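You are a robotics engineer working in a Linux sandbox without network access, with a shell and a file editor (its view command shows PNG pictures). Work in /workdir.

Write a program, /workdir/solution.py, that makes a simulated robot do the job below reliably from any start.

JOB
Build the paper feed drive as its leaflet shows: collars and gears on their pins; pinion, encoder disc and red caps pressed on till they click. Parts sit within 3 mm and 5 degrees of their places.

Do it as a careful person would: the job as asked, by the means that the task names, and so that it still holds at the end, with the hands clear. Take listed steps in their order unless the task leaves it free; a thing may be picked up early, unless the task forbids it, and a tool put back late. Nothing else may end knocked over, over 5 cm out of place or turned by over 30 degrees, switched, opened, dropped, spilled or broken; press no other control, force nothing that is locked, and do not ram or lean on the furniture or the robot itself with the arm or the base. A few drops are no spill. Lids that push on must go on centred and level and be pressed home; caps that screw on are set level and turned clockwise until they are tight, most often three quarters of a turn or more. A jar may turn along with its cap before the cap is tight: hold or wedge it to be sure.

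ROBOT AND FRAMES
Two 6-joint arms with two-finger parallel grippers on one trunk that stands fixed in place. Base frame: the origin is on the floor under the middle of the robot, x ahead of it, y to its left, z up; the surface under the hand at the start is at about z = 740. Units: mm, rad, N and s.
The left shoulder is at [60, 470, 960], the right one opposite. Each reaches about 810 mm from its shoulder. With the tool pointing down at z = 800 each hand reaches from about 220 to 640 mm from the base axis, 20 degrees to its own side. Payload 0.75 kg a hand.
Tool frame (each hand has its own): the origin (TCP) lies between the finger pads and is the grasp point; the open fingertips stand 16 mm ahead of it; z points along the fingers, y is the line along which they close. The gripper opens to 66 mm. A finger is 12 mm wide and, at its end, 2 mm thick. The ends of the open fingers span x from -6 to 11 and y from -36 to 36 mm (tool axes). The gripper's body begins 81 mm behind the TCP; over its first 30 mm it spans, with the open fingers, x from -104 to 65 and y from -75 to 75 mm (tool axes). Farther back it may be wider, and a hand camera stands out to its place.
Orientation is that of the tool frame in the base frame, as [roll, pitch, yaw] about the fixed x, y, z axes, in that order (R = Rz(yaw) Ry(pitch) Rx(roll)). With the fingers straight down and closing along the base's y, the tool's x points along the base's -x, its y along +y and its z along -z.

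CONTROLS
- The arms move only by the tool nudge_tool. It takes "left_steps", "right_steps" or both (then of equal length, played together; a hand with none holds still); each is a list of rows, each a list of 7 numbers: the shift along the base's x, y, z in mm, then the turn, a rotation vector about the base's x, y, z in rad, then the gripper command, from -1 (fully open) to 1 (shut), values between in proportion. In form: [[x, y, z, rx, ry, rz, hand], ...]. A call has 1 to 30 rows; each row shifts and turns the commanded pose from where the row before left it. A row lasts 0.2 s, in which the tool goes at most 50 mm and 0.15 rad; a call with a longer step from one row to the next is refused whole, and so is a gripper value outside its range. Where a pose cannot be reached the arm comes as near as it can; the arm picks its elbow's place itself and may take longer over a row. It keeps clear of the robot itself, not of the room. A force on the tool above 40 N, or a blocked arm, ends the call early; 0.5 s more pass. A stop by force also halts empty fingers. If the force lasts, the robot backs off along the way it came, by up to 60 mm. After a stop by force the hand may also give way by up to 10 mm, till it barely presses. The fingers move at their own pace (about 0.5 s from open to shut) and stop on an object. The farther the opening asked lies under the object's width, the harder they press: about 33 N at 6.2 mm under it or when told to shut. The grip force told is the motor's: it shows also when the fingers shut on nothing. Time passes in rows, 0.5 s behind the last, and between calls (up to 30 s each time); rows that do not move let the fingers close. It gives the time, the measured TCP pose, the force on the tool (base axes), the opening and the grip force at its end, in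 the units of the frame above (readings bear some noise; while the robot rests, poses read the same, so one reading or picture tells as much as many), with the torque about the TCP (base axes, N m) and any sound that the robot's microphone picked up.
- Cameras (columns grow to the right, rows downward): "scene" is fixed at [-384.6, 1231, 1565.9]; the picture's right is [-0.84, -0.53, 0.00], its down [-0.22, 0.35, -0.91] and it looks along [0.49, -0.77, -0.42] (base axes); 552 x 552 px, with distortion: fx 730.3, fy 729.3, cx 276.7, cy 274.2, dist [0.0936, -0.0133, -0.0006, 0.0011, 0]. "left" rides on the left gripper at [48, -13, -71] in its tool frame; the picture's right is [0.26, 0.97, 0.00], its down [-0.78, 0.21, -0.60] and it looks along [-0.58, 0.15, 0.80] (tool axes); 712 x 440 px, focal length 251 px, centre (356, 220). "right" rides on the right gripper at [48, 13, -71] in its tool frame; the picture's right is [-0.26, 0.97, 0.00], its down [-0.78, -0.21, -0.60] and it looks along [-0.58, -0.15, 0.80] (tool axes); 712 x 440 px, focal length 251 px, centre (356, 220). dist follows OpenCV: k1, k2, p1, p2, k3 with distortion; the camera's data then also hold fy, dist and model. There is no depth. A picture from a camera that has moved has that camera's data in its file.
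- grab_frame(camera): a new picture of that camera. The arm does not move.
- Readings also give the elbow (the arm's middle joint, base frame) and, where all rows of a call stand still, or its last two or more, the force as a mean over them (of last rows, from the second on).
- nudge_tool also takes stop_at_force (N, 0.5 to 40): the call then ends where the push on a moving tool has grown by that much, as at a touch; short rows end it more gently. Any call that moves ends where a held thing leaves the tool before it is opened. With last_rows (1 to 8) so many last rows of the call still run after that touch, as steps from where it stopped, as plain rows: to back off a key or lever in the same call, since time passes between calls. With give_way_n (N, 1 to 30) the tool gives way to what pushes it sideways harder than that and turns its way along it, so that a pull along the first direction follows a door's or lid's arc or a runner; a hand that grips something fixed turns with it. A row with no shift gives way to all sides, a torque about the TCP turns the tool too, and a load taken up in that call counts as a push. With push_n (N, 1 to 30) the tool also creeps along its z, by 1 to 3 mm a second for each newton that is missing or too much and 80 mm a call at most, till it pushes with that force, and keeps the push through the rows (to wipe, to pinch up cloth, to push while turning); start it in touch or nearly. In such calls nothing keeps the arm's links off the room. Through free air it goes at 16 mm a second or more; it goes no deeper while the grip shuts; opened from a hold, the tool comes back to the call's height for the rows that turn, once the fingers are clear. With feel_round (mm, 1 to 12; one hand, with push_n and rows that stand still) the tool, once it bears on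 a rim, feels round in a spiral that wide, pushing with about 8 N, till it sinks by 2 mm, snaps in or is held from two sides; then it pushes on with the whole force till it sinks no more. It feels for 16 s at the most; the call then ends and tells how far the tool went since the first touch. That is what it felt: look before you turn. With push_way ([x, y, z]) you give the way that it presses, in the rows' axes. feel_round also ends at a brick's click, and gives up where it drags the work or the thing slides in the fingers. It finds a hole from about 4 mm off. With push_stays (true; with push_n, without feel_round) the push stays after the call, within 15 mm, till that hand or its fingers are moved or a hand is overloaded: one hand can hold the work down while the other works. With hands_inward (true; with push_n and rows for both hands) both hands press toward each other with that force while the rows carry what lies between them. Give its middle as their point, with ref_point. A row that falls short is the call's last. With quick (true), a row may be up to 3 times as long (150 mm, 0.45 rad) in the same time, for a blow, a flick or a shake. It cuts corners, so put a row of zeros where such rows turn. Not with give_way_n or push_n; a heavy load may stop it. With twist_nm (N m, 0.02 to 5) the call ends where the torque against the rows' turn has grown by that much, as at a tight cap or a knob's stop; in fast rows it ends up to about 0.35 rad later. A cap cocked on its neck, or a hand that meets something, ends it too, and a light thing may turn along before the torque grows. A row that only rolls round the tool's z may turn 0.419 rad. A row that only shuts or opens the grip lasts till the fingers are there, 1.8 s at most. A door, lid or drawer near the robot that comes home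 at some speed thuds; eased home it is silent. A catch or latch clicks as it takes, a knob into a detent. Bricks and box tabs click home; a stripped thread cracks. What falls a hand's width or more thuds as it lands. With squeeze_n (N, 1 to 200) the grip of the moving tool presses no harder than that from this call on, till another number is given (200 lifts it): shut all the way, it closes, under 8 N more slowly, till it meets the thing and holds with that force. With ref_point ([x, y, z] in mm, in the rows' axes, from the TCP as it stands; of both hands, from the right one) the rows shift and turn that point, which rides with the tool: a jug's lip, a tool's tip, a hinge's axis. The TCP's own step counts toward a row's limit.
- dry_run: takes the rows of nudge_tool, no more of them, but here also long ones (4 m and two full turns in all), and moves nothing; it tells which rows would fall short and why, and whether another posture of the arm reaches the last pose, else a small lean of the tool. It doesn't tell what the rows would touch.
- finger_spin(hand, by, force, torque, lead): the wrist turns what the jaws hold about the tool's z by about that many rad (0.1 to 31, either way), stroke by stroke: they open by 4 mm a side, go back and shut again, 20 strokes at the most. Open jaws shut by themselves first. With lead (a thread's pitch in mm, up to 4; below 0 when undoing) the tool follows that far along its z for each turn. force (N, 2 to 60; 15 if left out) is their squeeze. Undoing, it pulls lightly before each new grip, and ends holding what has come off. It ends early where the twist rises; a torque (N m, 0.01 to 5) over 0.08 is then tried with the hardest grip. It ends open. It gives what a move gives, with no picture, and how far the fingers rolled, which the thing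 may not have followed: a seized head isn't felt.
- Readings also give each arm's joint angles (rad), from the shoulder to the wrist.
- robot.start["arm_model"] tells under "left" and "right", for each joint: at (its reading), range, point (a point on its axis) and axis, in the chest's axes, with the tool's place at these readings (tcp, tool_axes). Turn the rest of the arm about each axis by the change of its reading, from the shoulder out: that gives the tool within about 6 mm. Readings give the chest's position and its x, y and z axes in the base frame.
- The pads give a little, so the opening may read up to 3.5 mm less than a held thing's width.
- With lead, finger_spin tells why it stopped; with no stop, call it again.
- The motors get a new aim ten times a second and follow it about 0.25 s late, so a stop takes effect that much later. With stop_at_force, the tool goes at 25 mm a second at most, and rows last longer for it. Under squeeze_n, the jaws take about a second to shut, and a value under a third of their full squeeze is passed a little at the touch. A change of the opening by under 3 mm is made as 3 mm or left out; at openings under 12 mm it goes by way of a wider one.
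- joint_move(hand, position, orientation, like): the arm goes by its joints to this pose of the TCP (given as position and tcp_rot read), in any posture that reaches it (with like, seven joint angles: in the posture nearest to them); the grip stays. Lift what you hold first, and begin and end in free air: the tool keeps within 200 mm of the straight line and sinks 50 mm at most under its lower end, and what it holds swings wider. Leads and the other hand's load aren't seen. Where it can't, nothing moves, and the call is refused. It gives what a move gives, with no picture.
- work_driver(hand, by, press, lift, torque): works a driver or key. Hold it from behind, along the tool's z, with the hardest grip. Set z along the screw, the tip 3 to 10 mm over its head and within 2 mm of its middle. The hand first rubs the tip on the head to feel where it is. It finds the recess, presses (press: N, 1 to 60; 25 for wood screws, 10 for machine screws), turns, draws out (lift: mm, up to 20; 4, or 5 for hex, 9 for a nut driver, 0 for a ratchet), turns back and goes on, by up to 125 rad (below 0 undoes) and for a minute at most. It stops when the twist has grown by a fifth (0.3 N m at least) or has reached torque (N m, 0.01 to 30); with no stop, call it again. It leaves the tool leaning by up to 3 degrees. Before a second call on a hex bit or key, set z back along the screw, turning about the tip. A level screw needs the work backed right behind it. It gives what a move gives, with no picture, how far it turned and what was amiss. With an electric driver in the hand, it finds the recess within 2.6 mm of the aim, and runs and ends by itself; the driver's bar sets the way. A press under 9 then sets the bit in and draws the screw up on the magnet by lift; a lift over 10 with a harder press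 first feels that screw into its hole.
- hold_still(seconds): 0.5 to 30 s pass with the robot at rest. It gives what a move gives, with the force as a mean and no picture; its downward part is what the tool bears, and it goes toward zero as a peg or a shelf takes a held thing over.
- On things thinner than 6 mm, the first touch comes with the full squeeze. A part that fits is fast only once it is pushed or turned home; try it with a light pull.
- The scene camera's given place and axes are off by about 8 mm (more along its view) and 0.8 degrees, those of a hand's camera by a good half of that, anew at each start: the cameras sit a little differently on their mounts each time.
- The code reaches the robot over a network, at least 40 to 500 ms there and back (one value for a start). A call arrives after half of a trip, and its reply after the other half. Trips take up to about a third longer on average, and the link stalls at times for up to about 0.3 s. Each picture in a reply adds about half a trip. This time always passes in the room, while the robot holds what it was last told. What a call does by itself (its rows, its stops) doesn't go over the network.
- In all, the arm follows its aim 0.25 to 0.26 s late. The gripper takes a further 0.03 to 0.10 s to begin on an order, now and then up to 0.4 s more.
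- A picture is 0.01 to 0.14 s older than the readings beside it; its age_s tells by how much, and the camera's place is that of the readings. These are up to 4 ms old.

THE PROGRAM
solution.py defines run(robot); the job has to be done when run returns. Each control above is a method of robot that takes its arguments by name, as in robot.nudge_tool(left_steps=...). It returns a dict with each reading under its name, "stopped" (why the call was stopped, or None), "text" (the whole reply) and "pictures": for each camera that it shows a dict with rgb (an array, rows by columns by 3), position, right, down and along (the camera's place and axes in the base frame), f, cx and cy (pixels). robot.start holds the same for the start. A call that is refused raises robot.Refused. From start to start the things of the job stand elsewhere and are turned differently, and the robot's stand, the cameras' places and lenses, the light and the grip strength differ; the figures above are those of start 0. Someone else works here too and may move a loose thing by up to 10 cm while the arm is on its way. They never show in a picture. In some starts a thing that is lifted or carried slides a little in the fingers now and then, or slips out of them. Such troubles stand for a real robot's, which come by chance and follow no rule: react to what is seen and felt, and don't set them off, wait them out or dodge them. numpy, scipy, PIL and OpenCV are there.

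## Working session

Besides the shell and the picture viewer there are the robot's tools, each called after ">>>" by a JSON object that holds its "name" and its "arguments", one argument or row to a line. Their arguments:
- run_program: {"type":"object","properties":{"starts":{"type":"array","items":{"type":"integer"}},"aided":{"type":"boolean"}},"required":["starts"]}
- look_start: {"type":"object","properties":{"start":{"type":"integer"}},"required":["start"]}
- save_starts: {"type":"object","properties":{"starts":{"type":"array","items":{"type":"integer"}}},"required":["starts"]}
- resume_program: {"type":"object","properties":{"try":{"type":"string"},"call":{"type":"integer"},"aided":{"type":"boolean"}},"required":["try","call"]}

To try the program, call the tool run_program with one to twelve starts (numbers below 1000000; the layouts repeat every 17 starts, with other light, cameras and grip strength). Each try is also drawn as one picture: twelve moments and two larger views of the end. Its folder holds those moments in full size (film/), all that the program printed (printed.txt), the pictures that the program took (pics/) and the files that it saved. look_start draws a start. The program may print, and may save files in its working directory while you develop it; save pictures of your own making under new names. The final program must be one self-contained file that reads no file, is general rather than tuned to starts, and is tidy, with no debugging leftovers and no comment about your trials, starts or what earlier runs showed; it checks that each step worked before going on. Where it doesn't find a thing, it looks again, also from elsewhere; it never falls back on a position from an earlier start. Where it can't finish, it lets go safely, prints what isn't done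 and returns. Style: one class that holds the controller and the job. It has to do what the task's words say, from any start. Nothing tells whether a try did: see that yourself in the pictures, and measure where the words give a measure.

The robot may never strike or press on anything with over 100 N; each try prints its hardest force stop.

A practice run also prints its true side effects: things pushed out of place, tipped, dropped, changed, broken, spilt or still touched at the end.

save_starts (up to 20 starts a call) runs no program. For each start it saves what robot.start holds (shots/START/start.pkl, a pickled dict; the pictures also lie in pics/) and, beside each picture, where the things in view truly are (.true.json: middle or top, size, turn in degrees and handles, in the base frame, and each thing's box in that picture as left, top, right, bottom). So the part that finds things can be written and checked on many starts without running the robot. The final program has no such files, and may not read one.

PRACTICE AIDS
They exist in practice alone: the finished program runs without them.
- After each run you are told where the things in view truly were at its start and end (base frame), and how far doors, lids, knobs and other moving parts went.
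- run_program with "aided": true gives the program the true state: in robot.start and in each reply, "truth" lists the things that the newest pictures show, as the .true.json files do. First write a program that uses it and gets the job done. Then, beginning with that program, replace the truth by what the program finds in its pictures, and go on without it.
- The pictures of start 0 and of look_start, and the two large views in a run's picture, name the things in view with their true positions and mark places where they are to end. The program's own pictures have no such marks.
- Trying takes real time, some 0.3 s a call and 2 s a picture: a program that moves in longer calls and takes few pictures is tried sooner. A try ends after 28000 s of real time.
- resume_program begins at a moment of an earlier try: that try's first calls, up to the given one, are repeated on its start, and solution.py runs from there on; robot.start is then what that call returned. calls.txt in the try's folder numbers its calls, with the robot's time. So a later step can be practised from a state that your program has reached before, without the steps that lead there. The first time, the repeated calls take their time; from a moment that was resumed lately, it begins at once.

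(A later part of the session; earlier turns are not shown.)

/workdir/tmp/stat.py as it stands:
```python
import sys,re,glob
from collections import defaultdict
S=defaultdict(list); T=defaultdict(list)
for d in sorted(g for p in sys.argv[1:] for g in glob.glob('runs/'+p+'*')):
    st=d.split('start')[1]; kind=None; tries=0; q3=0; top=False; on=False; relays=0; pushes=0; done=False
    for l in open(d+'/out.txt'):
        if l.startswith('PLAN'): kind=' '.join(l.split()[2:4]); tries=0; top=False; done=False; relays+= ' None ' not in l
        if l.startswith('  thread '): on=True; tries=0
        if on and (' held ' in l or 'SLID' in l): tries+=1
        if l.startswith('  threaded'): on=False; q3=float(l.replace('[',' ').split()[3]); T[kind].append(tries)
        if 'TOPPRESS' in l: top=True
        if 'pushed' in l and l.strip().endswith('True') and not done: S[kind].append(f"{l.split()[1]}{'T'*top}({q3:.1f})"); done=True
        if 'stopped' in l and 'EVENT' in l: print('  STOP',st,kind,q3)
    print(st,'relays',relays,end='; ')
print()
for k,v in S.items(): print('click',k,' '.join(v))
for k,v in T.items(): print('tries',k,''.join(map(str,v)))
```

>>> {"name": "run_program", "arguments": {
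  "starts": [115,132,133,150,130,140,118,120,121,122,124,127],
  "aided": true
}}

```text
start 115: the program ran to its end; ended at 837 s after 458 calls; force stops 0; side effects: none; picture: runs/027_start115/film.png
truly, at the start (base frame, mm): white gear middle [313.0, -77.0, 755.0], turned -92.0 degrees; black gear middle [370.0, -160.0, 755.0], turned -90.0 degrees; short collar middle [411.0, 308.0, 750.0], turned 158.0 degrees; cream gear middle [450.0, 210.0, 755.0], turned -90.0 degrees; tall collar middle [517.0, 257.0, 749.0], turned 47.0 degrees; orange gear middle [289.0, -176.0, 755.0], turned -62.0 degrees; grey gear middle [462.0, 285.0, 755.0], turned -90.0 degrees; short collar middle [289.0, 303.0, 750.0], turned -133.0 degrees; green gear middle [457.0, -238.0, 755.0], turned -90.0 degrees; tall collar middle [346.0, 64.0, 755.0], turned -137.0 degrees; motor pinion middle [372.0, 190.0, 755.0], turned -90.0 degrees; encoder disc middle [300.0, 220.0, 753.0], turned 96.0 degrees; retaining cap middle [291.0, 175.0, 752.0], turned 29.0 degrees; retaining cap middle [327.0, 150.0, 752.0], turned 162.0 degrees; retaining cap middle [279.0, 337.0, 746.0], turned -109.0 degrees; retaining cap middle [336.0, -253.0, 752.0], turned 50.0 degrees
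truly, at the end (base frame, mm): white gear middle [412.0, 48.0, 765.0], turned -159.0 degrees; black gear middle [430.0, 80.0, 774.0], turned -20.0 degrees; cream gear middle [417.0, 115.0, 783.0], turned -116.0 degrees; orange gear middle [414.0, -3.0, 765.0], turned 43.0 degrees; grey gear middle [427.0, -28.0, 774.0], turned -148.0 degrees; green gear middle [415.0, -62.0, 783.0], turned -48.0 degrees; motor pinion middle [424.0, 21.0, 765.0], turned -129.0 degrees; encoder disc middle [424.0, 21.0, 781.0], turned -11.0 degrees; retaining cap middle [415.0, -62.0, 799.0], turned -103.0 degrees; retaining cap middle [430.0, 80.0, 790.0], turned 93.0 degrees; retaining cap middle [417.0, 115.0, 799.0], turned 128.0 degrees; retaining cap middle [427.0, -28.0, 790.0], turned 117.0 degrees; retaining cap middle [413.0, -3.0, 781.0], turned 41.0 degrees; retaining cap middle [412.0, 48.0, 781.0], turned -140.0 degrees; waste ink beaker middle [570.0, -415.0, 778.0], turned -90.0 degrees; printer plug middle [600.0, -553.0, 778.0], turned -90.0 degrees
t=180 the white gear is no longer where it was
END 837.1 18

start 132: the program ran to its end; ended at 737 s after 348 calls; force stops 0; side effects: none; picture: runs/027_start132/film.png
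truly, at the start (base frame, mm): white gear middle [313.0, -77.0, 755.0], turned -92.0 degrees; black gear middle [370.0, -160.0, 755.0], turned -90.0 degrees; short collar middle [411.0, 308.0, 750.0], turned 158.0 degrees; cream gear middle [450.0, 210.0, 755.0], turned -90.0 degrees; tall collar middle [517.0, 257.0, 749.0], turned 47.0 degrees; orange gear middle [289.0, -176.0, 755.0], turned -62.0 degrees; grey gear middle [462.0, 285.0, 755.0], turned -90.0 degrees; short collar middle [289.0, 303.0, 750.0], turned -133.0 degrees; green gear middle [457.0, -238.0, 755.0], turned -90.0 degrees; tall collar middle [346.0, 64.0, 755.0], turned -137.0 degrees; motor pinion middle [372.0, 190.0, 755.0], turned -90.0 degrees; encoder disc middle [300.0, 220.0, 753.0], turned 96.0 degrees; retaining cap middle [291.0, 175.0, 752.0], turned 29.0 degrees; retaining cap middle [327.0, 150.0, 752.0], turned 162.0 degrees; retaining cap middle [279.0, 337.0, 746.0], turned -109.0 degrees; retaining cap middle [336.0, -253.0, 752.0], turned 50.0 degrees
truly, at the end (base frame, mm): white gear middle [412.0, 47.0, 765.0], turned -4.0 degrees; black gear middle [370.0, -160.0, 755.0], turned -90.0 degrees; cream gear middle [450.0, 210.0, 755.0], turned -90.0 degrees; orange gear middle [414.0, -4.0, 765.0], turned 44.0 degrees; short collar middle [289.0, 303.0, 750.0], turned -133.0 degrees; green gear middle [457.0, -238.0, 755.0], turned -90.0 degrees; tall collar middle [346.0, 64.0, 755.0], turned -137.0 degrees; motor pinion middle [425.0, 20.0, 765.0], turned -130.0 degrees; encoder disc middle [332.0, 178.0, 753.0], turned 73.0 degrees; retaining cap middle [291.0, 175.0, 752.0], turned 29.0 degrees; retaining cap middle [327.0, 150.0, 752.0], turned 162.0 degrees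; retaining cap middle [279.0, 337.0, 746.0], turned -109.0 degrees; retaining cap middle [336.0, -253.0, 752.0], turned 50.0 degrees; retaining cap middle [341.0, -16.0, 752.0], turned -150.0 degrees; waste ink beaker middle [570.0, -415.0, 778.0], turned -90.0 degrees; printer plug middle [600.0, -553.0, 778.0], turned -90.0 degrees
t=226 the white gear does not sit on its pin
t=276 no way was found to take the white gear to its pin
t=339 no way was found to take the white gear to its pin
t=396 no way was found to take the white gear to its pin
t=453 no way was found to take the white gear to its pin
t=506 no way was found to take the white gear to its pin
t=563 no way was found to take the white gear to its pin
t=618 no way was found to take the white gear to its pin
t=674 no way was found to take the white gear to its pin
t=731 no way was found to take the white gear to its pin
t=737 not done: the white gear on the white pin
t=737 not done: the short collar on the black pin
t=737 not done: the short collar on the grey pin
t=737 not done: the tall collar on the green pin
t=737 not done: the tall collar on the cream pin
t=737 not done: the grey gear on the grey pin
t=737 not done: the black gear on the black pin
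t=737 not done: the green gear on the green pin
t=737 not done: the cream gear on the cream pin
t=737 not done: the retaining cap on the orange pin
t=737 not done: the retaining cap on the white pin
t=737 not done: the retaining cap on the black pin
t=737 not done: the retaining cap on the grey pin
t=737 not done: the retaining cap on the green pin
t=737 not done: the retaining cap on the cream pin
t=737 not done: the encoder disc on the motor pin
END 737.2 2

start 133: the program ran to its end; ended at 1070 s after 536 calls; force stops 0; side effects: none; picture: runs/027_start133/film.png
truly, at the start (base frame, mm): white gear middle [609.0, -200.0, 755.0], turned 91.0 degrees; black gear middle [603.0, -113.0, 755.0], turned 76.0 degrees; short collar middle [476.0, 255.0, 750.0], turned 149.0 degrees; cream gear middle [525.0, 310.0, 755.0], turned 96.0 degrees; tall collar middle [551.0, 256.0, 755.0], turned -108.0 degrees; orange gear middle [538.0, -157.0, 755.0], turned -170.0 degrees; grey gear middle [612.0, 335.0, 755.0], turned -90.0 degrees; short collar middle [478.0, 104.0, 750.0], turned 49.0 degrees; green gear middle [442.0, -172.0, 755.0], turned -48.0 degrees; tall collar middle [429.0, 132.0, 755.0], turned 174.0 degrees; motor pinion middle [646.0, 397.0, 747.0], turned -40.0 degrees; encoder disc middle [431.0, 255.0, 753.0], turned -40.0 degrees; retaining cap middle [475.0, 209.0, 752.0], turned 19.0 degrees; retaining cap middle [430.0, 15.0, 752.0], turned -9.0 degrees; retaining cap middle [444.0, 336.0, 752.0], turned 78.0 degrees; retaining cap middle [434.0, -33.0, 752.0], turned -37.0 degrees
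truly, at the end (base frame, mm): white gear middle [561.0, 98.0, 765.0], turned 127.0 degrees; black gear middle [603.0, -113.0, 755.0], turned 76.0 degrees; short collar middle [476.0, 255.0, 750.0], turned 149.0 degrees; cream gear middle [525.0, 310.0, 755.0], turned 96.0 degrees; tall collar middle [565.0, -13.0, 765.0], turned -158.0 degrees; orange gear middle [564.0, 46.0, 765.0], turned -146.0 degrees; grey gear middle [612.0, 335.0, 755.0], turned -90.0 degrees; short collar middle [580.0, 129.0, 760.0], turned 57.0 degrees; green gear middle [442.0, -172.0, 755.0], turned -48.0 degrees; tall collar middle [578.0, 22.0, 765.0], turned 118.0 degrees; motor pinion middle [575.0, 70.0, 765.0], turned 168.0 degrees; encoder disc middle [431.0, 255.0, 753.0], turned -40.0 degrees; retaining cap middle [475.0, 209.0, 752.0], turned 19.0 degrees; retaining cap middle [430.0, 15.0, 752.0], turned -9.0 degrees; retaining cap middle [444.0, 336.0, 752.0], turned 78.0 degrees; retaining cap middle [434.0, -33.0, 752.0], turned -37.0 degrees
t=579 no way was found to take the tall collar to its pin
t=627 no way was found to take the tall collar to its pin
t=687 no way was found to take the tall collar to its pin
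t=739 no way was found to take the tall collar to its pin
t=797 no way was found to take the tall collar to its pin
t=858 no way was found to take the tall collar to its pin
t=906 no way was found to take the tall collar to its pin
t=953 no way was found to take the tall collar to its pin
t=1012 no way was found to take the tall collar to its pin
t=1065 no way was found to take the tall collar to its pin
t=1070 not done: the tall collar on the cream pin
t=1070 not done: the grey gear on the grey pin
t=1070 not done: the black gear on the black pin
t=1070 not done: the green gear on the green pin
t=1070 not done: the cream gear on the cream pin
t=1070 not done: the retaining cap on the orange pin
t=1070 not done: the retaining cap on the white pin
t=1070 not done: the retaining cap on the black pin
t=1070 not done: the retaining cap on the grey pin
t=1070 not done: the retaining cap on the green pin
t=1070 not done: the retaining cap on the cream pin
t=1070 not done: the encoder disc on the motor pin
END 1070.2 6

start 150: the program ran to its end; ended at 1168 s after 551 calls; force stops 0; side effects: none; picture: runs/027_start150/film.png
truly, at the start (base frame, mm): white gear middle [609.0, -200.0, 755.0], turned 91.0 degrees; black gear middle [603.0, -113.0, 755.0], turned 76.0 degrees; short collar middle [476.0, 255.0, 750.0], turned 149.0 degrees; cream gear middle [525.0, 310.0, 755.0], turned 96.0 degrees; tall collar middle [551.0, 256.0, 755.0], turned -108.0 degrees; orange gear middle [538.0, -157.0, 755.0], turned -170.0 degrees; grey gear middle [612.0, 335.0, 755.0], turned -90.0 degrees; short collar middle [478.0, 104.0, 750.0], turned 49.0 degrees; green gear middle [442.0, -172.0, 755.0], turned -48.0 degrees; tall collar middle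 [429.0, 132.0, 755.0], turned 174.0 degrees; motor pinion middle [646.0, 397.0, 747.0], turned -40.0 degrees; encoder disc middle [431.0, 255.0, 753.0], turned -40.0 degrees; retaining cap middle [475.0, 209.0, 752.0], turned 19.0 degrees; retaining cap middle [430.0, 15.0, 752.0], turned -9.0 degrees; retaining cap middle [444.0, 336.0, 752.0], turned 78.0 degrees; retaining cap middle [434.0, -33.0, 752.0], turned -37.0 degrees
truly, at the end (base frame, mm): white gear middle [562.0, 97.0, 765.0], turned 127.0 degrees; black gear middle [603.0, -113.0, 755.0], turned 76.0 degrees; short collar middle [476.0, 255.0, 750.0], turned 149.0 degrees; cream gear middle [525.0, 310.0, 755.0], turned 96.0 degrees; tall collar middle [566.0, -13.0, 765.0], turned -157.0 degrees; orange gear middle [564.0, 46.0, 765.0], turned -146.0 degrees; grey gear middle [612.0, 335.0, 755.0], turned -90.0 degrees; short collar middle [580.0, 130.0, 760.0], turned 69.0 degrees; green gear middle [442.0, -172.0, 755.0], turned -48.0 degrees; tall collar middle [578.0, 21.0, 765.0], turned 119.0 degrees; motor pinion middle [575.0, 70.0, 765.0], turned 168.0 degrees; encoder disc middle [431.0, 255.0, 753.0], turned -40.0 degrees; retaining cap middle [475.0, 209.0, 752.0], turned 19.0 degrees; retaining cap middle [430.0, 15.0, 752.0], turned -9.0 degrees; retaining cap middle [444.0, 336.0, 752.0], turned 78.0 degrees; retaining cap middle [434.0, -33.0, 752.0], turned -37.0 degrees
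t=641 no way was found to take the tall collar to its pin
t=692 no way was found to take the tall collar to its pin
t=754 no way was found to take the tall collar to its pin
t=810 no way was found to take the tall collar to its pin
t=870 no way was found to take the tall collar to its pin
t=934 no way was found to take the tall collar to its pin
t=995 no way was found to take the tall collar to its pin
t=1045 no way was found to take the tall collar to its pin
t=1107 no way was found to take the tall collar to its pin
t=1162 no way was found to take the tall collar to its pin
t=1168 not done: the tall collar on the cream pin
t=1168 not done: the grey gear on the grey pin
t=1168 not done: the black gear on the black pin
t=1168 not done: the green gear on the green pin
t=1168 not done: the cream gear on the cream pin
t=1168 not done: the retaining cap on the orange pin
t=1168 not done: the retaining cap on the white pin
t=1168 not done: the retaining cap on the black pin
t=1168 not done: the retaining cap on the grey pin
t=1168 not done: the retaining cap on the green pin
t=1168 not done: the retaining cap on the cream pin
t=1168 not done: the encoder disc on the motor pin
END 1167.6 6

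start 130: the program ran to its end; ended at 1179 s after 559 calls; force stops 0; side effects: none; picture: runs/027_start130/film.png
truly, at the start (base frame, mm): white gear middle [435.0, -151.0, 755.0], turned -136.0 degrees; black gear middle [528.0, -233.0, 755.0], turned -171.0 degrees; short collar middle [504.0, 154.0, 750.0], turned -15.0 degrees; cream gear middle [600.0, 160.0, 755.0], turned -90.0 degrees; tall collar middle [468.0, 344.0, 749.0], turned -142.0 degrees; orange gear middle [619.0, -316.0, 755.0], turned -131.0 degrees; grey gear middle [612.0, 235.0, 755.0], turned -90.0 degrees; short collar middle [435.0, 221.0, 750.0], turned -177.0 degrees; green gear middle [436.0, -300.0, 755.0], turned -172.0 degrees; tall collar middle [571.0, 231.0, 755.0], turned -10.0 degrees; motor pinion middle [478.0, 199.0, 755.0], turned 177.0 degrees; encoder disc middle [530.0, 198.0, 753.0], turned 23.0 degrees; retaining cap middle [498.0, -120.0, 752.0], turned 90.0 degrees; retaining cap middle [493.0, -15.0, 752.0], turned -179.0 degrees; retaining cap middle [602.0, -263.0, 752.0], turned -92.0 degrees; retaining cap middle [420.0, -39.0, 752.0], turned -100.0 degrees
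truly, at the end (base frame, mm): white gear middle [562.0, -2.0, 765.0], turned -111.0 degrees; black gear middle [528.0, -233.0, 755.0], turned -171.0 degrees; short collar middle [580.0, 29.0, 760.0], turned -79.0 degrees; cream gear middle [600.0, 160.0, 755.0], turned -90.0 degrees; tall collar middle [565.0, -113.0, 765.0], turned 151.0 degrees; orange gear middle [563.0, -54.0, 765.0], turned -91.0 degrees; grey gear middle [578.0, -79.0, 774.0], turned -74.0 degrees; green gear middle [435.0, -300.0, 755.0], turned -172.0 degrees; tall collar middle [567.0, 65.0, 765.0], turned -38.0 degrees; motor pinion middle [574.0, -30.0, 765.0], turned 156.0 degrees; encoder disc middle [530.0, 198.0, 753.0], turned 23.0 degrees; retaining cap middle [498.0, -120.0, 752.0], turned 90.0 degrees; retaining cap middle [475.0, -87.0, 752.0], turned 179.0 degrees; retaining cap middle [602.0, -263.0, 752.0], turned -92.0 degrees; retaining cap middle [420.0, -39.0, 752.0], turned -100.0 degrees; retaining cap middle [487.0, 76.0, 752.0], turned -110.0 degrees
t=612 the grey gear does not sit on its pin
t=667 no way was found to take the grey gear to its pin
t=730 no way was found to take the grey gear to its pin
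t=794 no way was found to take the grey gear to its pin
t=856 no way was found to take the grey gear to its pin
t=920 no way was found to take the grey gear to its pin
t=983 no way was found to take the grey gear to its pin
t=1046 no way was found to take the grey gear to its pin
t=1110 no way was found to take the grey gear to its pin
t=1174 no way was found to take the grey gear to its pin
t=1179 not done: the grey gear on the grey pin
t=1179 not done: the black gear on the black pin
t=1179 not done: the green gear on the green pin
t=1179 not done: the cream gear on the cream pin
t=1179 not done: the retaining cap on the orange pin
t=1179 not done: the retaining cap on the white pin
t=1179 not done: the retaining cap on the black pin
t=1179 not done: the retaining cap on the grey pin
t=1179 not done: the retaining cap on the green pin
t=1179 not done: the retaining cap on the cream pin
t=1179 not done: the encoder disc on the motor pin
END 1179.1 7

start 140: the program ran to its end; ended at 1173 s after 649 calls; force stops 0; side effects: none; picture: runs/027_start140/film.png
truly, at the start (base frame, mm): white gear middle [481.0, -139.0, 755.0], turned -176.0 degrees; black gear middle [520.0, -210.0, 755.0], turned -90.0 degrees; short collar middle [506.0, 196.0, 750.0], turned 33.0 degrees; cream gear middle [600.0, 160.0, 755.0], turned -90.0 degrees; tall collar middle [551.0, 250.0, 755.0], turned 180.0 degrees; orange gear middle [515.0, -284.0, 755.0], turned 64.0 degrees; grey gear middle [601.0, 249.0, 755.0], turned 178.0 degrees; short collar middle [426.0, 66.0, 750.0], turned 73.0 degrees; green gear middle [607.0, -288.0, 755.0], turned -90.0 degrees; tall collar middle [581.0, 209.0, 755.0], turned 174.0 degrees; motor pinion middle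 [469.0, 41.0, 755.0], turned 93.0 degrees; encoder disc middle [460.0, 107.0, 753.0], turned 170.0 degrees; retaining cap middle [543.0, 190.0, 752.0], turned -98.0 degrees; retaining cap middle [421.0, -209.0, 752.0], turned -171.0 degrees; retaining cap middle [445.0, 236.0, 752.0], turned -171.0 degrees; retaining cap middle [444.0, -54.0, 752.0], turned 88.0 degrees
truly, at the end (base frame, mm): white gear middle [562.0, -2.0, 765.0], turned -152.0 degrees; black gear middle [579.0, 29.0, 774.0], turned -93.0 degrees; cream gear middle [566.0, 64.0, 783.0], turned -106.0 degrees; tall collar middle [564.0, -113.0, 765.0], turned 135.0 degrees; orange gear middle [563.0, -54.0, 765.0], turned 111.0 degrees; grey gear middle [577.0, -79.0, 774.0], turned -161.0 degrees; green gear middle [565.0, -113.0, 783.0], turned -72.0 degrees; tall collar middle [566.0, 65.0, 765.0], turned 147.0 degrees; motor pinion middle [574.0, -30.0, 765.0], turned 135.0 degrees; encoder disc middle [574.0, -30.0, 781.0], turned -169.0 degrees; retaining cap middle [579.0, 29.0, 790.0], turned -122.0 degrees; retaining cap middle [577.0, -79.0, 790.0], turned -154.0 degrees; retaining cap middle [567.0, 64.0, 799.0], turned 146.0 degrees; retaining cap middle [563.0, -54.0, 781.0], turned 95.0 degrees; retaining cap middle [561.0, -2.0, 781.0], turned -77.0 degrees; retaining cap middle [565.0, -113.0, 799.0], turned -20.0 degrees
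t=228 the white gear is no longer where it was
END 1172.7 18

start 118: the program ran to its end; ended at 945 s after 509 calls; force stops 0; side effects: none; picture: runs/027_start118/film.png
truly, at the start (base frame, mm): white gear middle [463.0, -149.0, 755.0], turned 98.0 degrees; black gear middle [305.0, -158.0, 755.0], turned -115.0 degrees; short collar middle [353.0, 382.0, 750.0], turned 24.0 degrees; cream gear middle [450.0, 310.0, 755.0], turned -90.0 degrees; tall collar middle [361.0, 442.0, 749.0], turned -71.0 degrees; orange gear middle [308.0, -39.0, 755.0], turned -66.0 degrees; grey gear middle [446.0, 403.0, 755.0], turned 17.0 degrees; short collar middle [280.0, 252.0, 750.0], turned 156.0 degrees; green gear middle [397.0, -92.0, 755.0], turned -7.0 degrees; tall collar middle [283.0, 394.0, 755.0], turned -38.0 degrees; motor pinion middle [277.0, 162.0, 755.0], turned -133.0 degrees; encoder disc middle [327.0, 284.0, 753.0], turned 114.0 degrees; retaining cap middle [270.0, 310.0, 752.0], turned -171.0 degrees; retaining cap middle [288.0, 56.0, 752.0], turned 75.0 degrees; retaining cap middle [269.0, 204.0, 752.0], turned -131.0 degrees; retaining cap middle [314.0, -91.0, 752.0], turned -50.0 degrees
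truly, at the end (base frame, mm): white gear middle [411.0, 148.0, 765.0], turned 141.0 degrees; black gear middle [430.0, 179.0, 774.0], turned -55.0 degrees; cream gear middle [417.0, 215.0, 783.0], turned -110.0 degrees; tall collar middle [417.0, 214.0, 765.0], turned -159.0 degrees; orange gear middle [413.0, 96.0, 765.0], turned -34.0 degrees; grey gear middle [428.0, 73.0, 774.0], turned -51.0 degrees; green gear middle [415.0, 38.0, 783.0], turned 2.0 degrees; tall collar middle [415.0, 38.0, 765.0], turned -143.0 degrees; motor pinion middle [424.0, 121.0, 765.0], turned 55.0 degrees; encoder disc middle [424.0, 121.0, 781.0], turned 38.0 degrees; retaining cap middle [417.0, 215.0, 799.0], turned 0.0 degrees; retaining cap middle [415.0, 38.0, 799.0], turned -25.0 degrees; retaining cap middle [430.0, 180.0, 790.0], turned 168.0 degrees; retaining cap middle [411.0, 148.0, 781.0], turned -4.0 degrees; retaining cap middle [413.0, 97.0, 781.0], turned 156.0 degrees; retaining cap middle [427.0, 72.0, 790.0], turned 67.0 degrees
t=80 the fingers did not close on the motor pinion
END 944.8 18

start 120: the program ran to its end; ended at 929 s after 465 calls; force stops 0; side effects: none; picture: runs/027_start120/film.png
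truly, at the start (base frame, mm): white gear middle [413.0, -242.0, 755.0], turned -151.0 degrees; black gear middle [537.0, -146.0, 755.0], turned -157.0 degrees; short collar middle [424.0, 289.0, 750.0], turned 28.0 degrees; cream gear middle [550.0, 210.0, 755.0], turned -90.0 degrees; tall collar middle [376.0, 57.0, 755.0], turned 80.0 degrees; orange gear middle [428.0, -177.0, 755.0], turned -91.0 degrees; grey gear middle [562.0, 285.0, 755.0], turned -90.0 degrees; short collar middle [392.0, 96.0, 750.0], turned 151.0 degrees; green gear middle [569.0, -245.0, 755.0], turned -59.0 degrees; tall collar middle [434.0, 345.0, 749.0], turned 168.0 degrees; motor pinion middle [376.0, 232.0, 755.0], turned -118.0 degrees; encoder disc middle [378.0, 294.0, 753.0], turned -128.0 degrees; retaining cap middle [439.0, 123.0, 752.0], turned -113.0 degrees; retaining cap middle [382.0, -121.0, 752.0], turned -170.0 degrees; retaining cap middle [421.0, 234.0, 752.0], turned 38.0 degrees; retaining cap middle [387.0, -10.0, 752.0], turned -73.0 degrees
truly, at the end (base frame, mm): white gear middle [511.0, 48.0, 765.0], turned -111.0 degrees; black gear middle [529.0, 79.0, 774.0], turned -112.0 degrees; cream gear middle [517.0, 115.0, 783.0], turned -108.0 degrees; tall collar middle [515.0, -63.0, 765.0], turned 70.0 degrees; orange gear middle [513.0, -4.0, 765.0], turned -60.0 degrees; grey gear middle [527.0, -28.0, 774.0], turned -146.0 degrees; green gear middle [515.0, -62.0, 783.0], turned -34.0 degrees; tall collar middle [516.0, 115.0, 765.0], turned 63.0 degrees; encoder disc middle [524.0, 20.0, 781.0], turned 171.0 degrees; retaining cap middle [515.0, -62.0, 799.0], turned -142.0 degrees; retaining cap middle [527.0, -28.0, 790.0], turned -142.0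 degrees; retaining cap middle [517.0, 114.0, 799.0], turned 8.0 degrees; retaining cap middle [513.0, -4.0, 781.0], turned -77.0 degrees; retaining cap middle [511.0, 48.0, 781.0], turned -131.0 degrees; retaining cap middle [530.0, 79.0, 790.0], turned 92.0 degrees; waste ink beaker middle [670.0, -415.0, 778.0], turned -90.0 degrees
END 928.8 18

start 121: the program ran to its end; ended at 1130 s after 532 calls; force stops 0; side effects: none; picture: runs/027_start121/film.png
truly, at the start (base frame, mm): white gear middle [555.0, -173.0, 755.0], turned -167.0 degrees; black gear middle [461.0, -186.0, 755.0], turned 49.0 degrees; short collar middle [493.0, 86.0, 750.0], turned -31.0 degrees; cream gear middle [591.0, 209.0, 755.0], turned 134.0 degrees; tall collar middle [492.0, 231.0, 755.0], turned 52.0 degrees; orange gear middle [468.0, -265.0, 755.0], turned 66.0 degrees; grey gear middle [542.0, 291.0, 755.0], turned 127.0 degrees; short collar middle [454.0, 49.0, 750.0], turned -63.0 degrees; green gear middle [607.0, -238.0, 755.0], turned -90.0 degrees; tall collar middle [438.0, 140.0, 755.0], turned 85.0 degrees; motor pinion middle [420.0, 14.0, 755.0], turned -164.0 degrees; encoder disc middle [430.0, 254.0, 753.0], turned 141.0 degrees; retaining cap middle [430.0, -28.0, 752.0], turned 22.0 degrees; retaining cap middle [497.0, 135.0, 752.0], turned -113.0 degrees; retaining cap middle [423.0, 98.0, 752.0], turned 154.0 degrees; retaining cap middle [487.0, 41.0, 752.0], turned 81.0 degrees
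truly, at the end (base frame, mm): white gear middle [561.0, 48.0, 765.0], turned -149.0 degrees; black gear middle [579.0, 80.0, 774.0], turned 96.0 degrees; cream gear middle [566.0, 115.0, 783.0], turned 126.0 degrees; tall collar middle [565.0, -62.0, 765.0], turned 17.0 degrees; orange gear middle [563.0, -4.0, 765.0], turned 104.0 degrees; grey gear middle [577.0, -28.0, 774.0], turned 73.0 degrees; green gear middle [565.0, -62.0, 783.0], turned -66.0 degrees; tall collar middle [566.0, 115.0, 765.0], turned 74.0 degrees; encoder disc middle [574.0, 21.0, 781.0], turned 92.0 degrees; retaining cap middle [561.0, 48.0, 781.0], turned 23.0 degrees; retaining cap middle [577.0, -28.0, 790.0], turned -146.0 degrees; retaining cap middle [567.0, 115.0, 799.0], turned 131.0 degrees; retaining cap middle [563.0, -3.0, 781.0], turned 65.0 degrees; retaining cap middle [565.0, -62.0, 799.0], turned 14.0 degrees; retaining cap middle [580.0, 80.0, 790.0], turned -46.0 degrees; waste ink beaker middle [720.0, -415.0, 778.0], turned -90.0 degrees
END 1130.1 18

start 122: the program ran to its end; ended at 985 s after 541 calls; force stops 0; side effects: none; picture: runs/027_start122/film.png
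truly, at the start (base frame, mm): white gear middle [607.0, -105.0, 755.0], turned -90.0 degrees; black gear middle [520.0, -110.0, 755.0], turned -90.0 degrees; short collar middle [504.0, 361.0, 750.0], turned 16.0 degrees; cream gear middle [600.0, 260.0, 755.0], turned -90.0 degrees; tall collar middle [440.0, 315.0, 755.0], turned -161.0 degrees; orange gear middle [435.0, -123.0, 755.0], turned 33.0 degrees; grey gear middle [467.0, 241.0, 755.0], turned 79.0 degrees; short collar middle [499.0, 295.0, 750.0], turned 44.0 degrees; green gear middle [591.0, -185.0, 755.0], turned -63.0 degrees; tall collar middle [428.0, 357.0, 755.0], turned 12.0 degrees; motor pinion middle [641.0, 322.0, 755.0], turned 9.0 degrees; encoder disc middle [435.0, 130.0, 753.0], turned 3.0 degrees; retaining cap middle [530.0, 312.0, 752.0], turned 65.0 degrees; retaining cap middle [421.0, 279.0, 752.0], turned -179.0 degrees; retaining cap middle [429.0, 44.0, 752.0], turned 41.0 degrees; retaining cap middle [478.0, -227.0, 752.0], turned -156.0 degrees
truly, at the end (base frame, mm): white gear middle [562.0, 98.0, 765.0], turned -60.0 degrees; black gear middle [580.0, 129.0, 774.0], turned -56.0 degrees; cream gear middle [567.0, 165.0, 783.0], turned -100.0 degrees; tall collar middle [565.0, -13.0, 765.0], turned 147.0 degrees; orange gear middle [564.0, 46.0, 765.0], turned 64.0 degrees; grey gear middle [578.0, 22.0, 774.0], turned 39.0 degrees; green gear middle [565.0, -12.0, 783.0], turned -26.0 degrees; tall collar middle [567.0, 165.0, 765.0], turned -25.0 degrees; encoder disc middle [574.0, 70.0, 781.0], turned -24.0 degrees; retaining cap middle [561.0, 98.0, 781.0], turned 22.0 degrees; retaining cap middle [580.0, 130.0, 790.0], turned 154.0 degrees; retaining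 cap middle [563.0, 47.0, 781.0], turned 28.0 degrees; retaining cap middle [565.0, -12.0, 799.0], turned -48.0 degrees; retaining cap middle [567.0, 165.0, 799.0], turned 75.0 degrees; retaining cap middle [577.0, 22.0, 790.0], turned -50.0 degrees; waste ink beaker middle [720.0, -365.0, 778.0], turned -90.0 degrees
END 984.6 18

start 124: the program ran to its end; ended at 884 s after 485 calls; force stops 0; side effects: none; picture: runs/027_start124/film.png
truly, at the start (base frame, mm): white gear middle [489.0, -219.0, 755.0], turned 125.0 degrees; black gear middle [420.0, -210.0, 755.0], turned -90.0 degrees; short collar middle [501.0, 294.0, 744.0], turned 14.0 degrees; cream gear middle [500.0, 160.0, 755.0], turned -90.0 degrees; tall collar middle [460.0, 228.0, 755.0], turned -102.0 degrees; orange gear middle [475.0, -289.0, 755.0], turned 50.0 degrees; grey gear middle [512.0, 235.0, 755.0], turned -90.0 degrees; short collar middle [329.0, 187.0, 750.0], turned 118.0 degrees; green gear middle [339.0, -259.0, 755.0], turned 86.0 degrees; tall collar middle [324.0, -35.0, 755.0], turned -1.0 degrees; motor pinion middle [377.0, 258.0, 755.0], turned 35.0 degrees; encoder disc middle [361.0, 117.0, 753.0], turned -113.0 degrees; retaining cap middle [439.0, 287.0, 746.0], turned -25.0 degrees; retaining cap middle [328.0, 51.0, 752.0], turned 86.0 degrees; retaining cap middle [346.0, 220.0, 752.0], turned -120.0 degrees; retaining cap middle [382.0, 185.0, 752.0], turned -29.0 degrees
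truly, at the end (base frame, mm): white gear middle [462.0, -2.0, 765.0], turned 159.0 degrees; black gear middle [480.0, 30.0, 774.0], turned -38.0 degrees; cream gear middle [467.0, 65.0, 783.0], turned -107.0 degrees; orange gear middle [463.0, -53.0, 765.0], turned 94.0 degrees; grey gear middle [477.0, -78.0, 774.0], turned -145.0 degrees; green gear middle [465.0, -113.0, 783.0], turned 159.0 degrees; motor pinion middle [474.0, -29.0, 765.0], turned -28.0 degrees; encoder disc middle [474.0, -29.0, 781.0], turned 167.0 degrees; retaining cap middle [467.0, 65.0, 799.0], turned 52.0 degrees; retaining cap middle [465.0, -112.0, 799.0], turned 51.0 degrees; retaining cap middle [461.0, -2.0, 781.0], turned 154.0 degrees; retaining cap middle [463.0, -53.0, 781.0], turned -81.0 degrees; retaining cap middle [480.0, 30.0, 790.0], turned 137.0 degrees; retaining cap middle [477.0, -78.0, 790.0], turned -130.0 degrees; waste ink beaker middle [620.0, -465.0, 778.0], turned -90.0 degrees; funnel middle [625.0, -265.0, 769.0], turned -70.0 degrees
END 883.6 18

start 127: the program ran to its end; ended at 989 s after 507 calls; force stops 0; side effects: none; picture: runs/027_start127/film.png
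truly, at the start (base frame, mm): white gear middle [557.0, -155.0, 755.0], turned -90.0 degrees; black gear middle [479.0, -205.0, 755.0], turned -62.0 degrees; short collar middle [508.0, 311.0, 750.0], turned -62.0 degrees; cream gear middle [550.0, 210.0, 755.0], turned -90.0 degrees; tall collar middle [431.0, 64.0, 755.0], turned 54.0 degrees; orange gear middle [427.0, 15.0, 755.0], turned 127.0 degrees; grey gear middle [562.0, 285.0, 755.0], turned -90.0 degrees; short collar middle [372.0, 150.0, 750.0], turned -44.0 degrees; green gear middle [557.0, -238.0, 755.0], turned -90.0 degrees; tall collar middle [454.0, 265.0, 755.0], turned -96.0 degrees; motor pinion middle [385.0, 99.0, 755.0], turned 25.0 degrees; encoder disc middle [433.0, 163.0, 753.0], turned -100.0 degrees; retaining cap middle [379.0, 292.0, 752.0], turned -35.0 degrees; retaining cap middle [621.0, 257.0, 746.0], turned -7.0 degrees; retaining cap middle [391.0, -244.0, 752.0], turned -3.0 degrees; retaining cap middle [372.0, 234.0, 752.0], turned -56.0 degrees
truly, at the end (base frame, mm): white gear middle [511.0, 48.0, 765.0], turned -59.0 degrees; black gear middle [530.0, 80.0, 774.0], turned 2.0 degrees; cream gear middle [516.0, 115.0, 783.0], turned -108.0 degrees; tall collar middle [515.0, -62.0, 765.0], turned 41.0 degrees; orange gear middle [513.0, -3.0, 765.0], turned 120.0 degrees; grey gear middle [528.0, -28.0, 774.0], turned -147.0 degrees; green gear middle [515.0, -62.0, 783.0], turned -66.0 degrees; encoder disc middle [524.0, 21.0, 781.0], turned -141.0 degrees; retaining cap middle [513.0, -3.0, 781.0], turned -102.0 degrees; retaining cap middle [530.0, 80.0, 790.0], turned -17.0 degrees; retaining cap middle [517.0, 115.0, 799.0], turned 39.0 degrees; retaining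 cap middle [511.0, 48.0, 781.0], turned -77.0 degrees; retaining cap middle [527.0, -28.0, 790.0], turned 68.0 degrees; retaining cap middle [515.0, -62.0, 799.0], turned -102.0 degrees; funnel middle [675.0, -215.0, 769.0], turned -70.0 degrees; drive frame middle [524.0, 31.0, 773.0], turned -90.0 degrees
END 988.7 18
```

```bash
cd /workdir; python3 tmp/stat.py 027 | grep -v "tries.*111111111111$"; for s in 132 130; do grep -B12 -m1 "TROUBLE" runs/027_start$s/out.txt | grep -v " miss" | cut -c1-150; done; for s in 133 150; do grep -n "collar" runs/027_start$s/out.txt | grep -v TROUBLE | head -24 | cut -c1-130; done; grep -B7 -m1 TROUBLE runs/027_start118/out.txt | cut -c1-150
```

```text
115 relays 1; 118 relays 2; 120 relays 1; 121 relays 3; 122 relays 4; 124 relays 2; 127 relays 2; 130 relays 4; 132 relays 0; 133 relays 4; 140 relays 3; 150 relays 4; 
click motor pinion 9T(1.3) 9T(1.1) 9T(1.0) 9T(1.0) 9T(1.0) 13T(1.1) 9T(1.1) 11T(1.0) 9T(1.3) 11T(1.1) 11T(0.8) 11T(1.1)
click retaining cap 7(1.8) 7(1.4) 7(1.5) 10(1.6) 7(1.4) 7(1.1) 10(2.0) 7(1.8) 10(1.9) 7(1.9) 6T(1.6) 10(1.6) 7(1.4) 4.0(1.0) 10(1.2) 7(1.3) 10(1.1) 10(1.4) 10(1.2) 10(1.0) 10(1.0) 7(1.1) 7(0.7) 10(1.1) 7(1.4) 7(1.0) 7(1.2) 10(1.0) 10(0.9) 10(0.9) 2.5(1.5) 10(0.9) 10(1.2) 10(1.4) 10(1.5) 7(1.5) 10(1.5) 7(1.0) 10(1.1) 10(1.3) 7(1.0) 10(1.2) 10(1.0) 7(1.0) 10(1.0) 7(0.9) 10(1.0) 7(1.2)
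click encoder disc 9T(1.5) 11T(1.7) 11T(1.1) 9T(0.9) 11T(1.0) 11T(1.1) 11T(1.1) 9T(1.0)
tries motor pinion 111111411121
tries orange gear 111111211111
tries white gear 112111111112
tries short collar 1111111112111111112212
tries tall collar 11211113111111111121
tries grey gear 111111141
tries black gear 11111114
tries green gear 11122113
tries cream gear 11111111
tries retaining cap 111111212111213111211111111111311111211121614111
tries encoder disc 12121111
      moved [0.26 0.36 2.51] F [-1.6 -3.9 -1.5] load [-12.93  17.47  34.22]
      pushed 2.5 [-0.29 -0.4  -4.1 ] F [3.2 6.2 5.6] 18.2 load [-13.06  17.41  33.61] False
      moved [-0.32 -0.19  1.89] F [ -5.6 -10.6  -0.8] load [-13.03  17.58  27.53]
      moved [-0.11 -0.29  0.71] F [-4.7 -8.6 -1.4] load [-12.86  17.48  12.25]
  threaded [ 1.07  0.92  1.1  -0.39  0.78 -2.13]
      moved [-0.34 -0.13 -2.38] F [ 7.4 15.3 -3.1] load 
   look#32 r 521 0.53 [-0.44 -1.11  0.06] [-0.26  0.05  0.01]
   look#33 r 367 0.45 [ 1.15  0.36 -1.38] [ 0.07 -0.25 -0.06]
    SEATED white gear None False
TROUBLE the white gear does not sit on its pin
      moved [-0.25  1.15  1.11] F [ 5.6  4.4 -1. ] load [  2.79 -58.74  41.83]
      moved [-0.15  0.78  0.2 ] F [-1.6  0.1 -0.8] load [  2.88 -57.93  34.03]
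      moved [ 0.33 -0.04 -1.14] F [ 2.1  1.1 -1.9] load [  3.35 -58.81  18.54]
  threaded [0.55 1.01 0.92 0.39 0.86 2.23]
      moved [-0.2   1.16 -0.53] F [14.3  8.3 -2.2] load 
   look#77 r 486 0.59 [0.15 0.18 0.37] [ 0.14  0.02 -0.14]
   look#78 r 810 0.62 [ 0.14  0.59 -0.08] [ 0.01 -0.12  0.05]
    SEATED grey gear None False
TROUBLE the grey gear does not sit on its pin
11:    new tall collar [-26.22 176.57   8.98] up True 0.85 0.73
12:    new short collar [-101.49  175.29    4.49] up True 0.9 0.74
13:    new short collar [-98.06  23.38   4.49] up True 0.94 0.78
14:    new tall collar [-147.62   51.38    8.99] up False 0.9 0.88
35:    new tall collar [-146.77   51.8     8.99] up False 0.96 0.9
42:    new short collar [-144.29   52.72    4.5 ] up True 1.01 0.92
226:PLAN t=371 short collar [ 5.52 49.33  9.7 ] left 0.37 [-98.06  23.38   4.49] lean 0.47 [ 0.84  0.76  1.52 -0.6   0.58 -1.96] N
248:    SEATED short collar 1.0 False
250:PLAN t=402 short collar [  3.11 -58.74   9.7 ] left 0.7 [-144.29   52.72    4.5 ] lean 0.63 [ 0.95  0.66  1.82 -1.17  0.55 -1.
277:    SEATED short collar 0.1 False
303:PLAN t=502 tall collar [ -9.36 -93.07   9.7 ] left 0.45 [-26.22 176.57   8.98] lean 0.63 [ 0.61  0.72  1.67 -1.03  0.59 -1.37]
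325:    SEATED tall collar 0.4 False
11:    new tall collar [-23.97 176.25   8.98] up True 0.86 0.71
12:    new short collar [-99.11 175.45   4.49] up True 0.87 0.75
13:    new short collar [-97.33  23.95   4.49] up True 0.93 0.78
14:    new tall collar [-146.39   52.09    8.99] up False 0.91 0.88
35:    new tall collar [-146.63   51.84    8.98] up False 0.92 0.85
42:    new short collar [-144.47   52.19    4.5 ] up True 0.97 0.89
227:PLAN t=387 short collar [ 5.52 49.33  9.7 ] left 0.37 [-97.33  23.95   4.49] lean 0.47 [ 0.82  0.74  1.56 -0.56  0.5  -2.12] N
251:    SEATED short collar -0.6 False
253:PLAN t=423 short collar [  3.11 -58.74   9.7 ] left 0.7 [-144.47   52.19    4.5 ] lean 0.56 [ 0.93  0.66  1.79 -0.99  0.54 -1.
287:    SEATED short collar 0.0 False
315:PLAN t=548 tall collar [ -9.36 -93.07   9.7 ] left 0.44 [-23.97 176.25   8.98] lean 0.63 [ 0.61  0.72  1.66 -1.03  0.59 -1.38]
338:    SEATED tall collar 0.7 False
   look#15 l 34 0.75 [ 0.1   0.07 -0.01] [ 0.   -0.02  0.02]
      miss l 4 [-2.12  0.42 -0.35] [-0.15 -1.97 -1.69]
      miss l 2 [-0.22  0.61 -0.75] [ 0.27  5.95 -2.36]
      moved [ 0.92 -0.21  2.26] F [-4.   6.1  0. ] load 
   look#16 l 45 0.7 [-0.1  -0.15 -0.19] [-0.02  0.04 -0.02]
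    held 13.9 0.34 [-0. -0.  0.] [0. 0.] at [ 8.11 -0.83 15.09]
    opening 13.9
TROUBLE the fingers did not close on the motor pinion
```

```bash
cd /workdir && ls && wc -l core.py parts.py main.py exp.py mk.py
```

```text
__pycache__
core.py
dbg.py
exp.py
lib.py
main.py
mk.py
old
parts.py
pics
runs
shots
solution.py
start0
tmp
  365 core.py
  320 parts.py
  849 main.py
   76 exp.py
   22 mk.py
 1632 total
```

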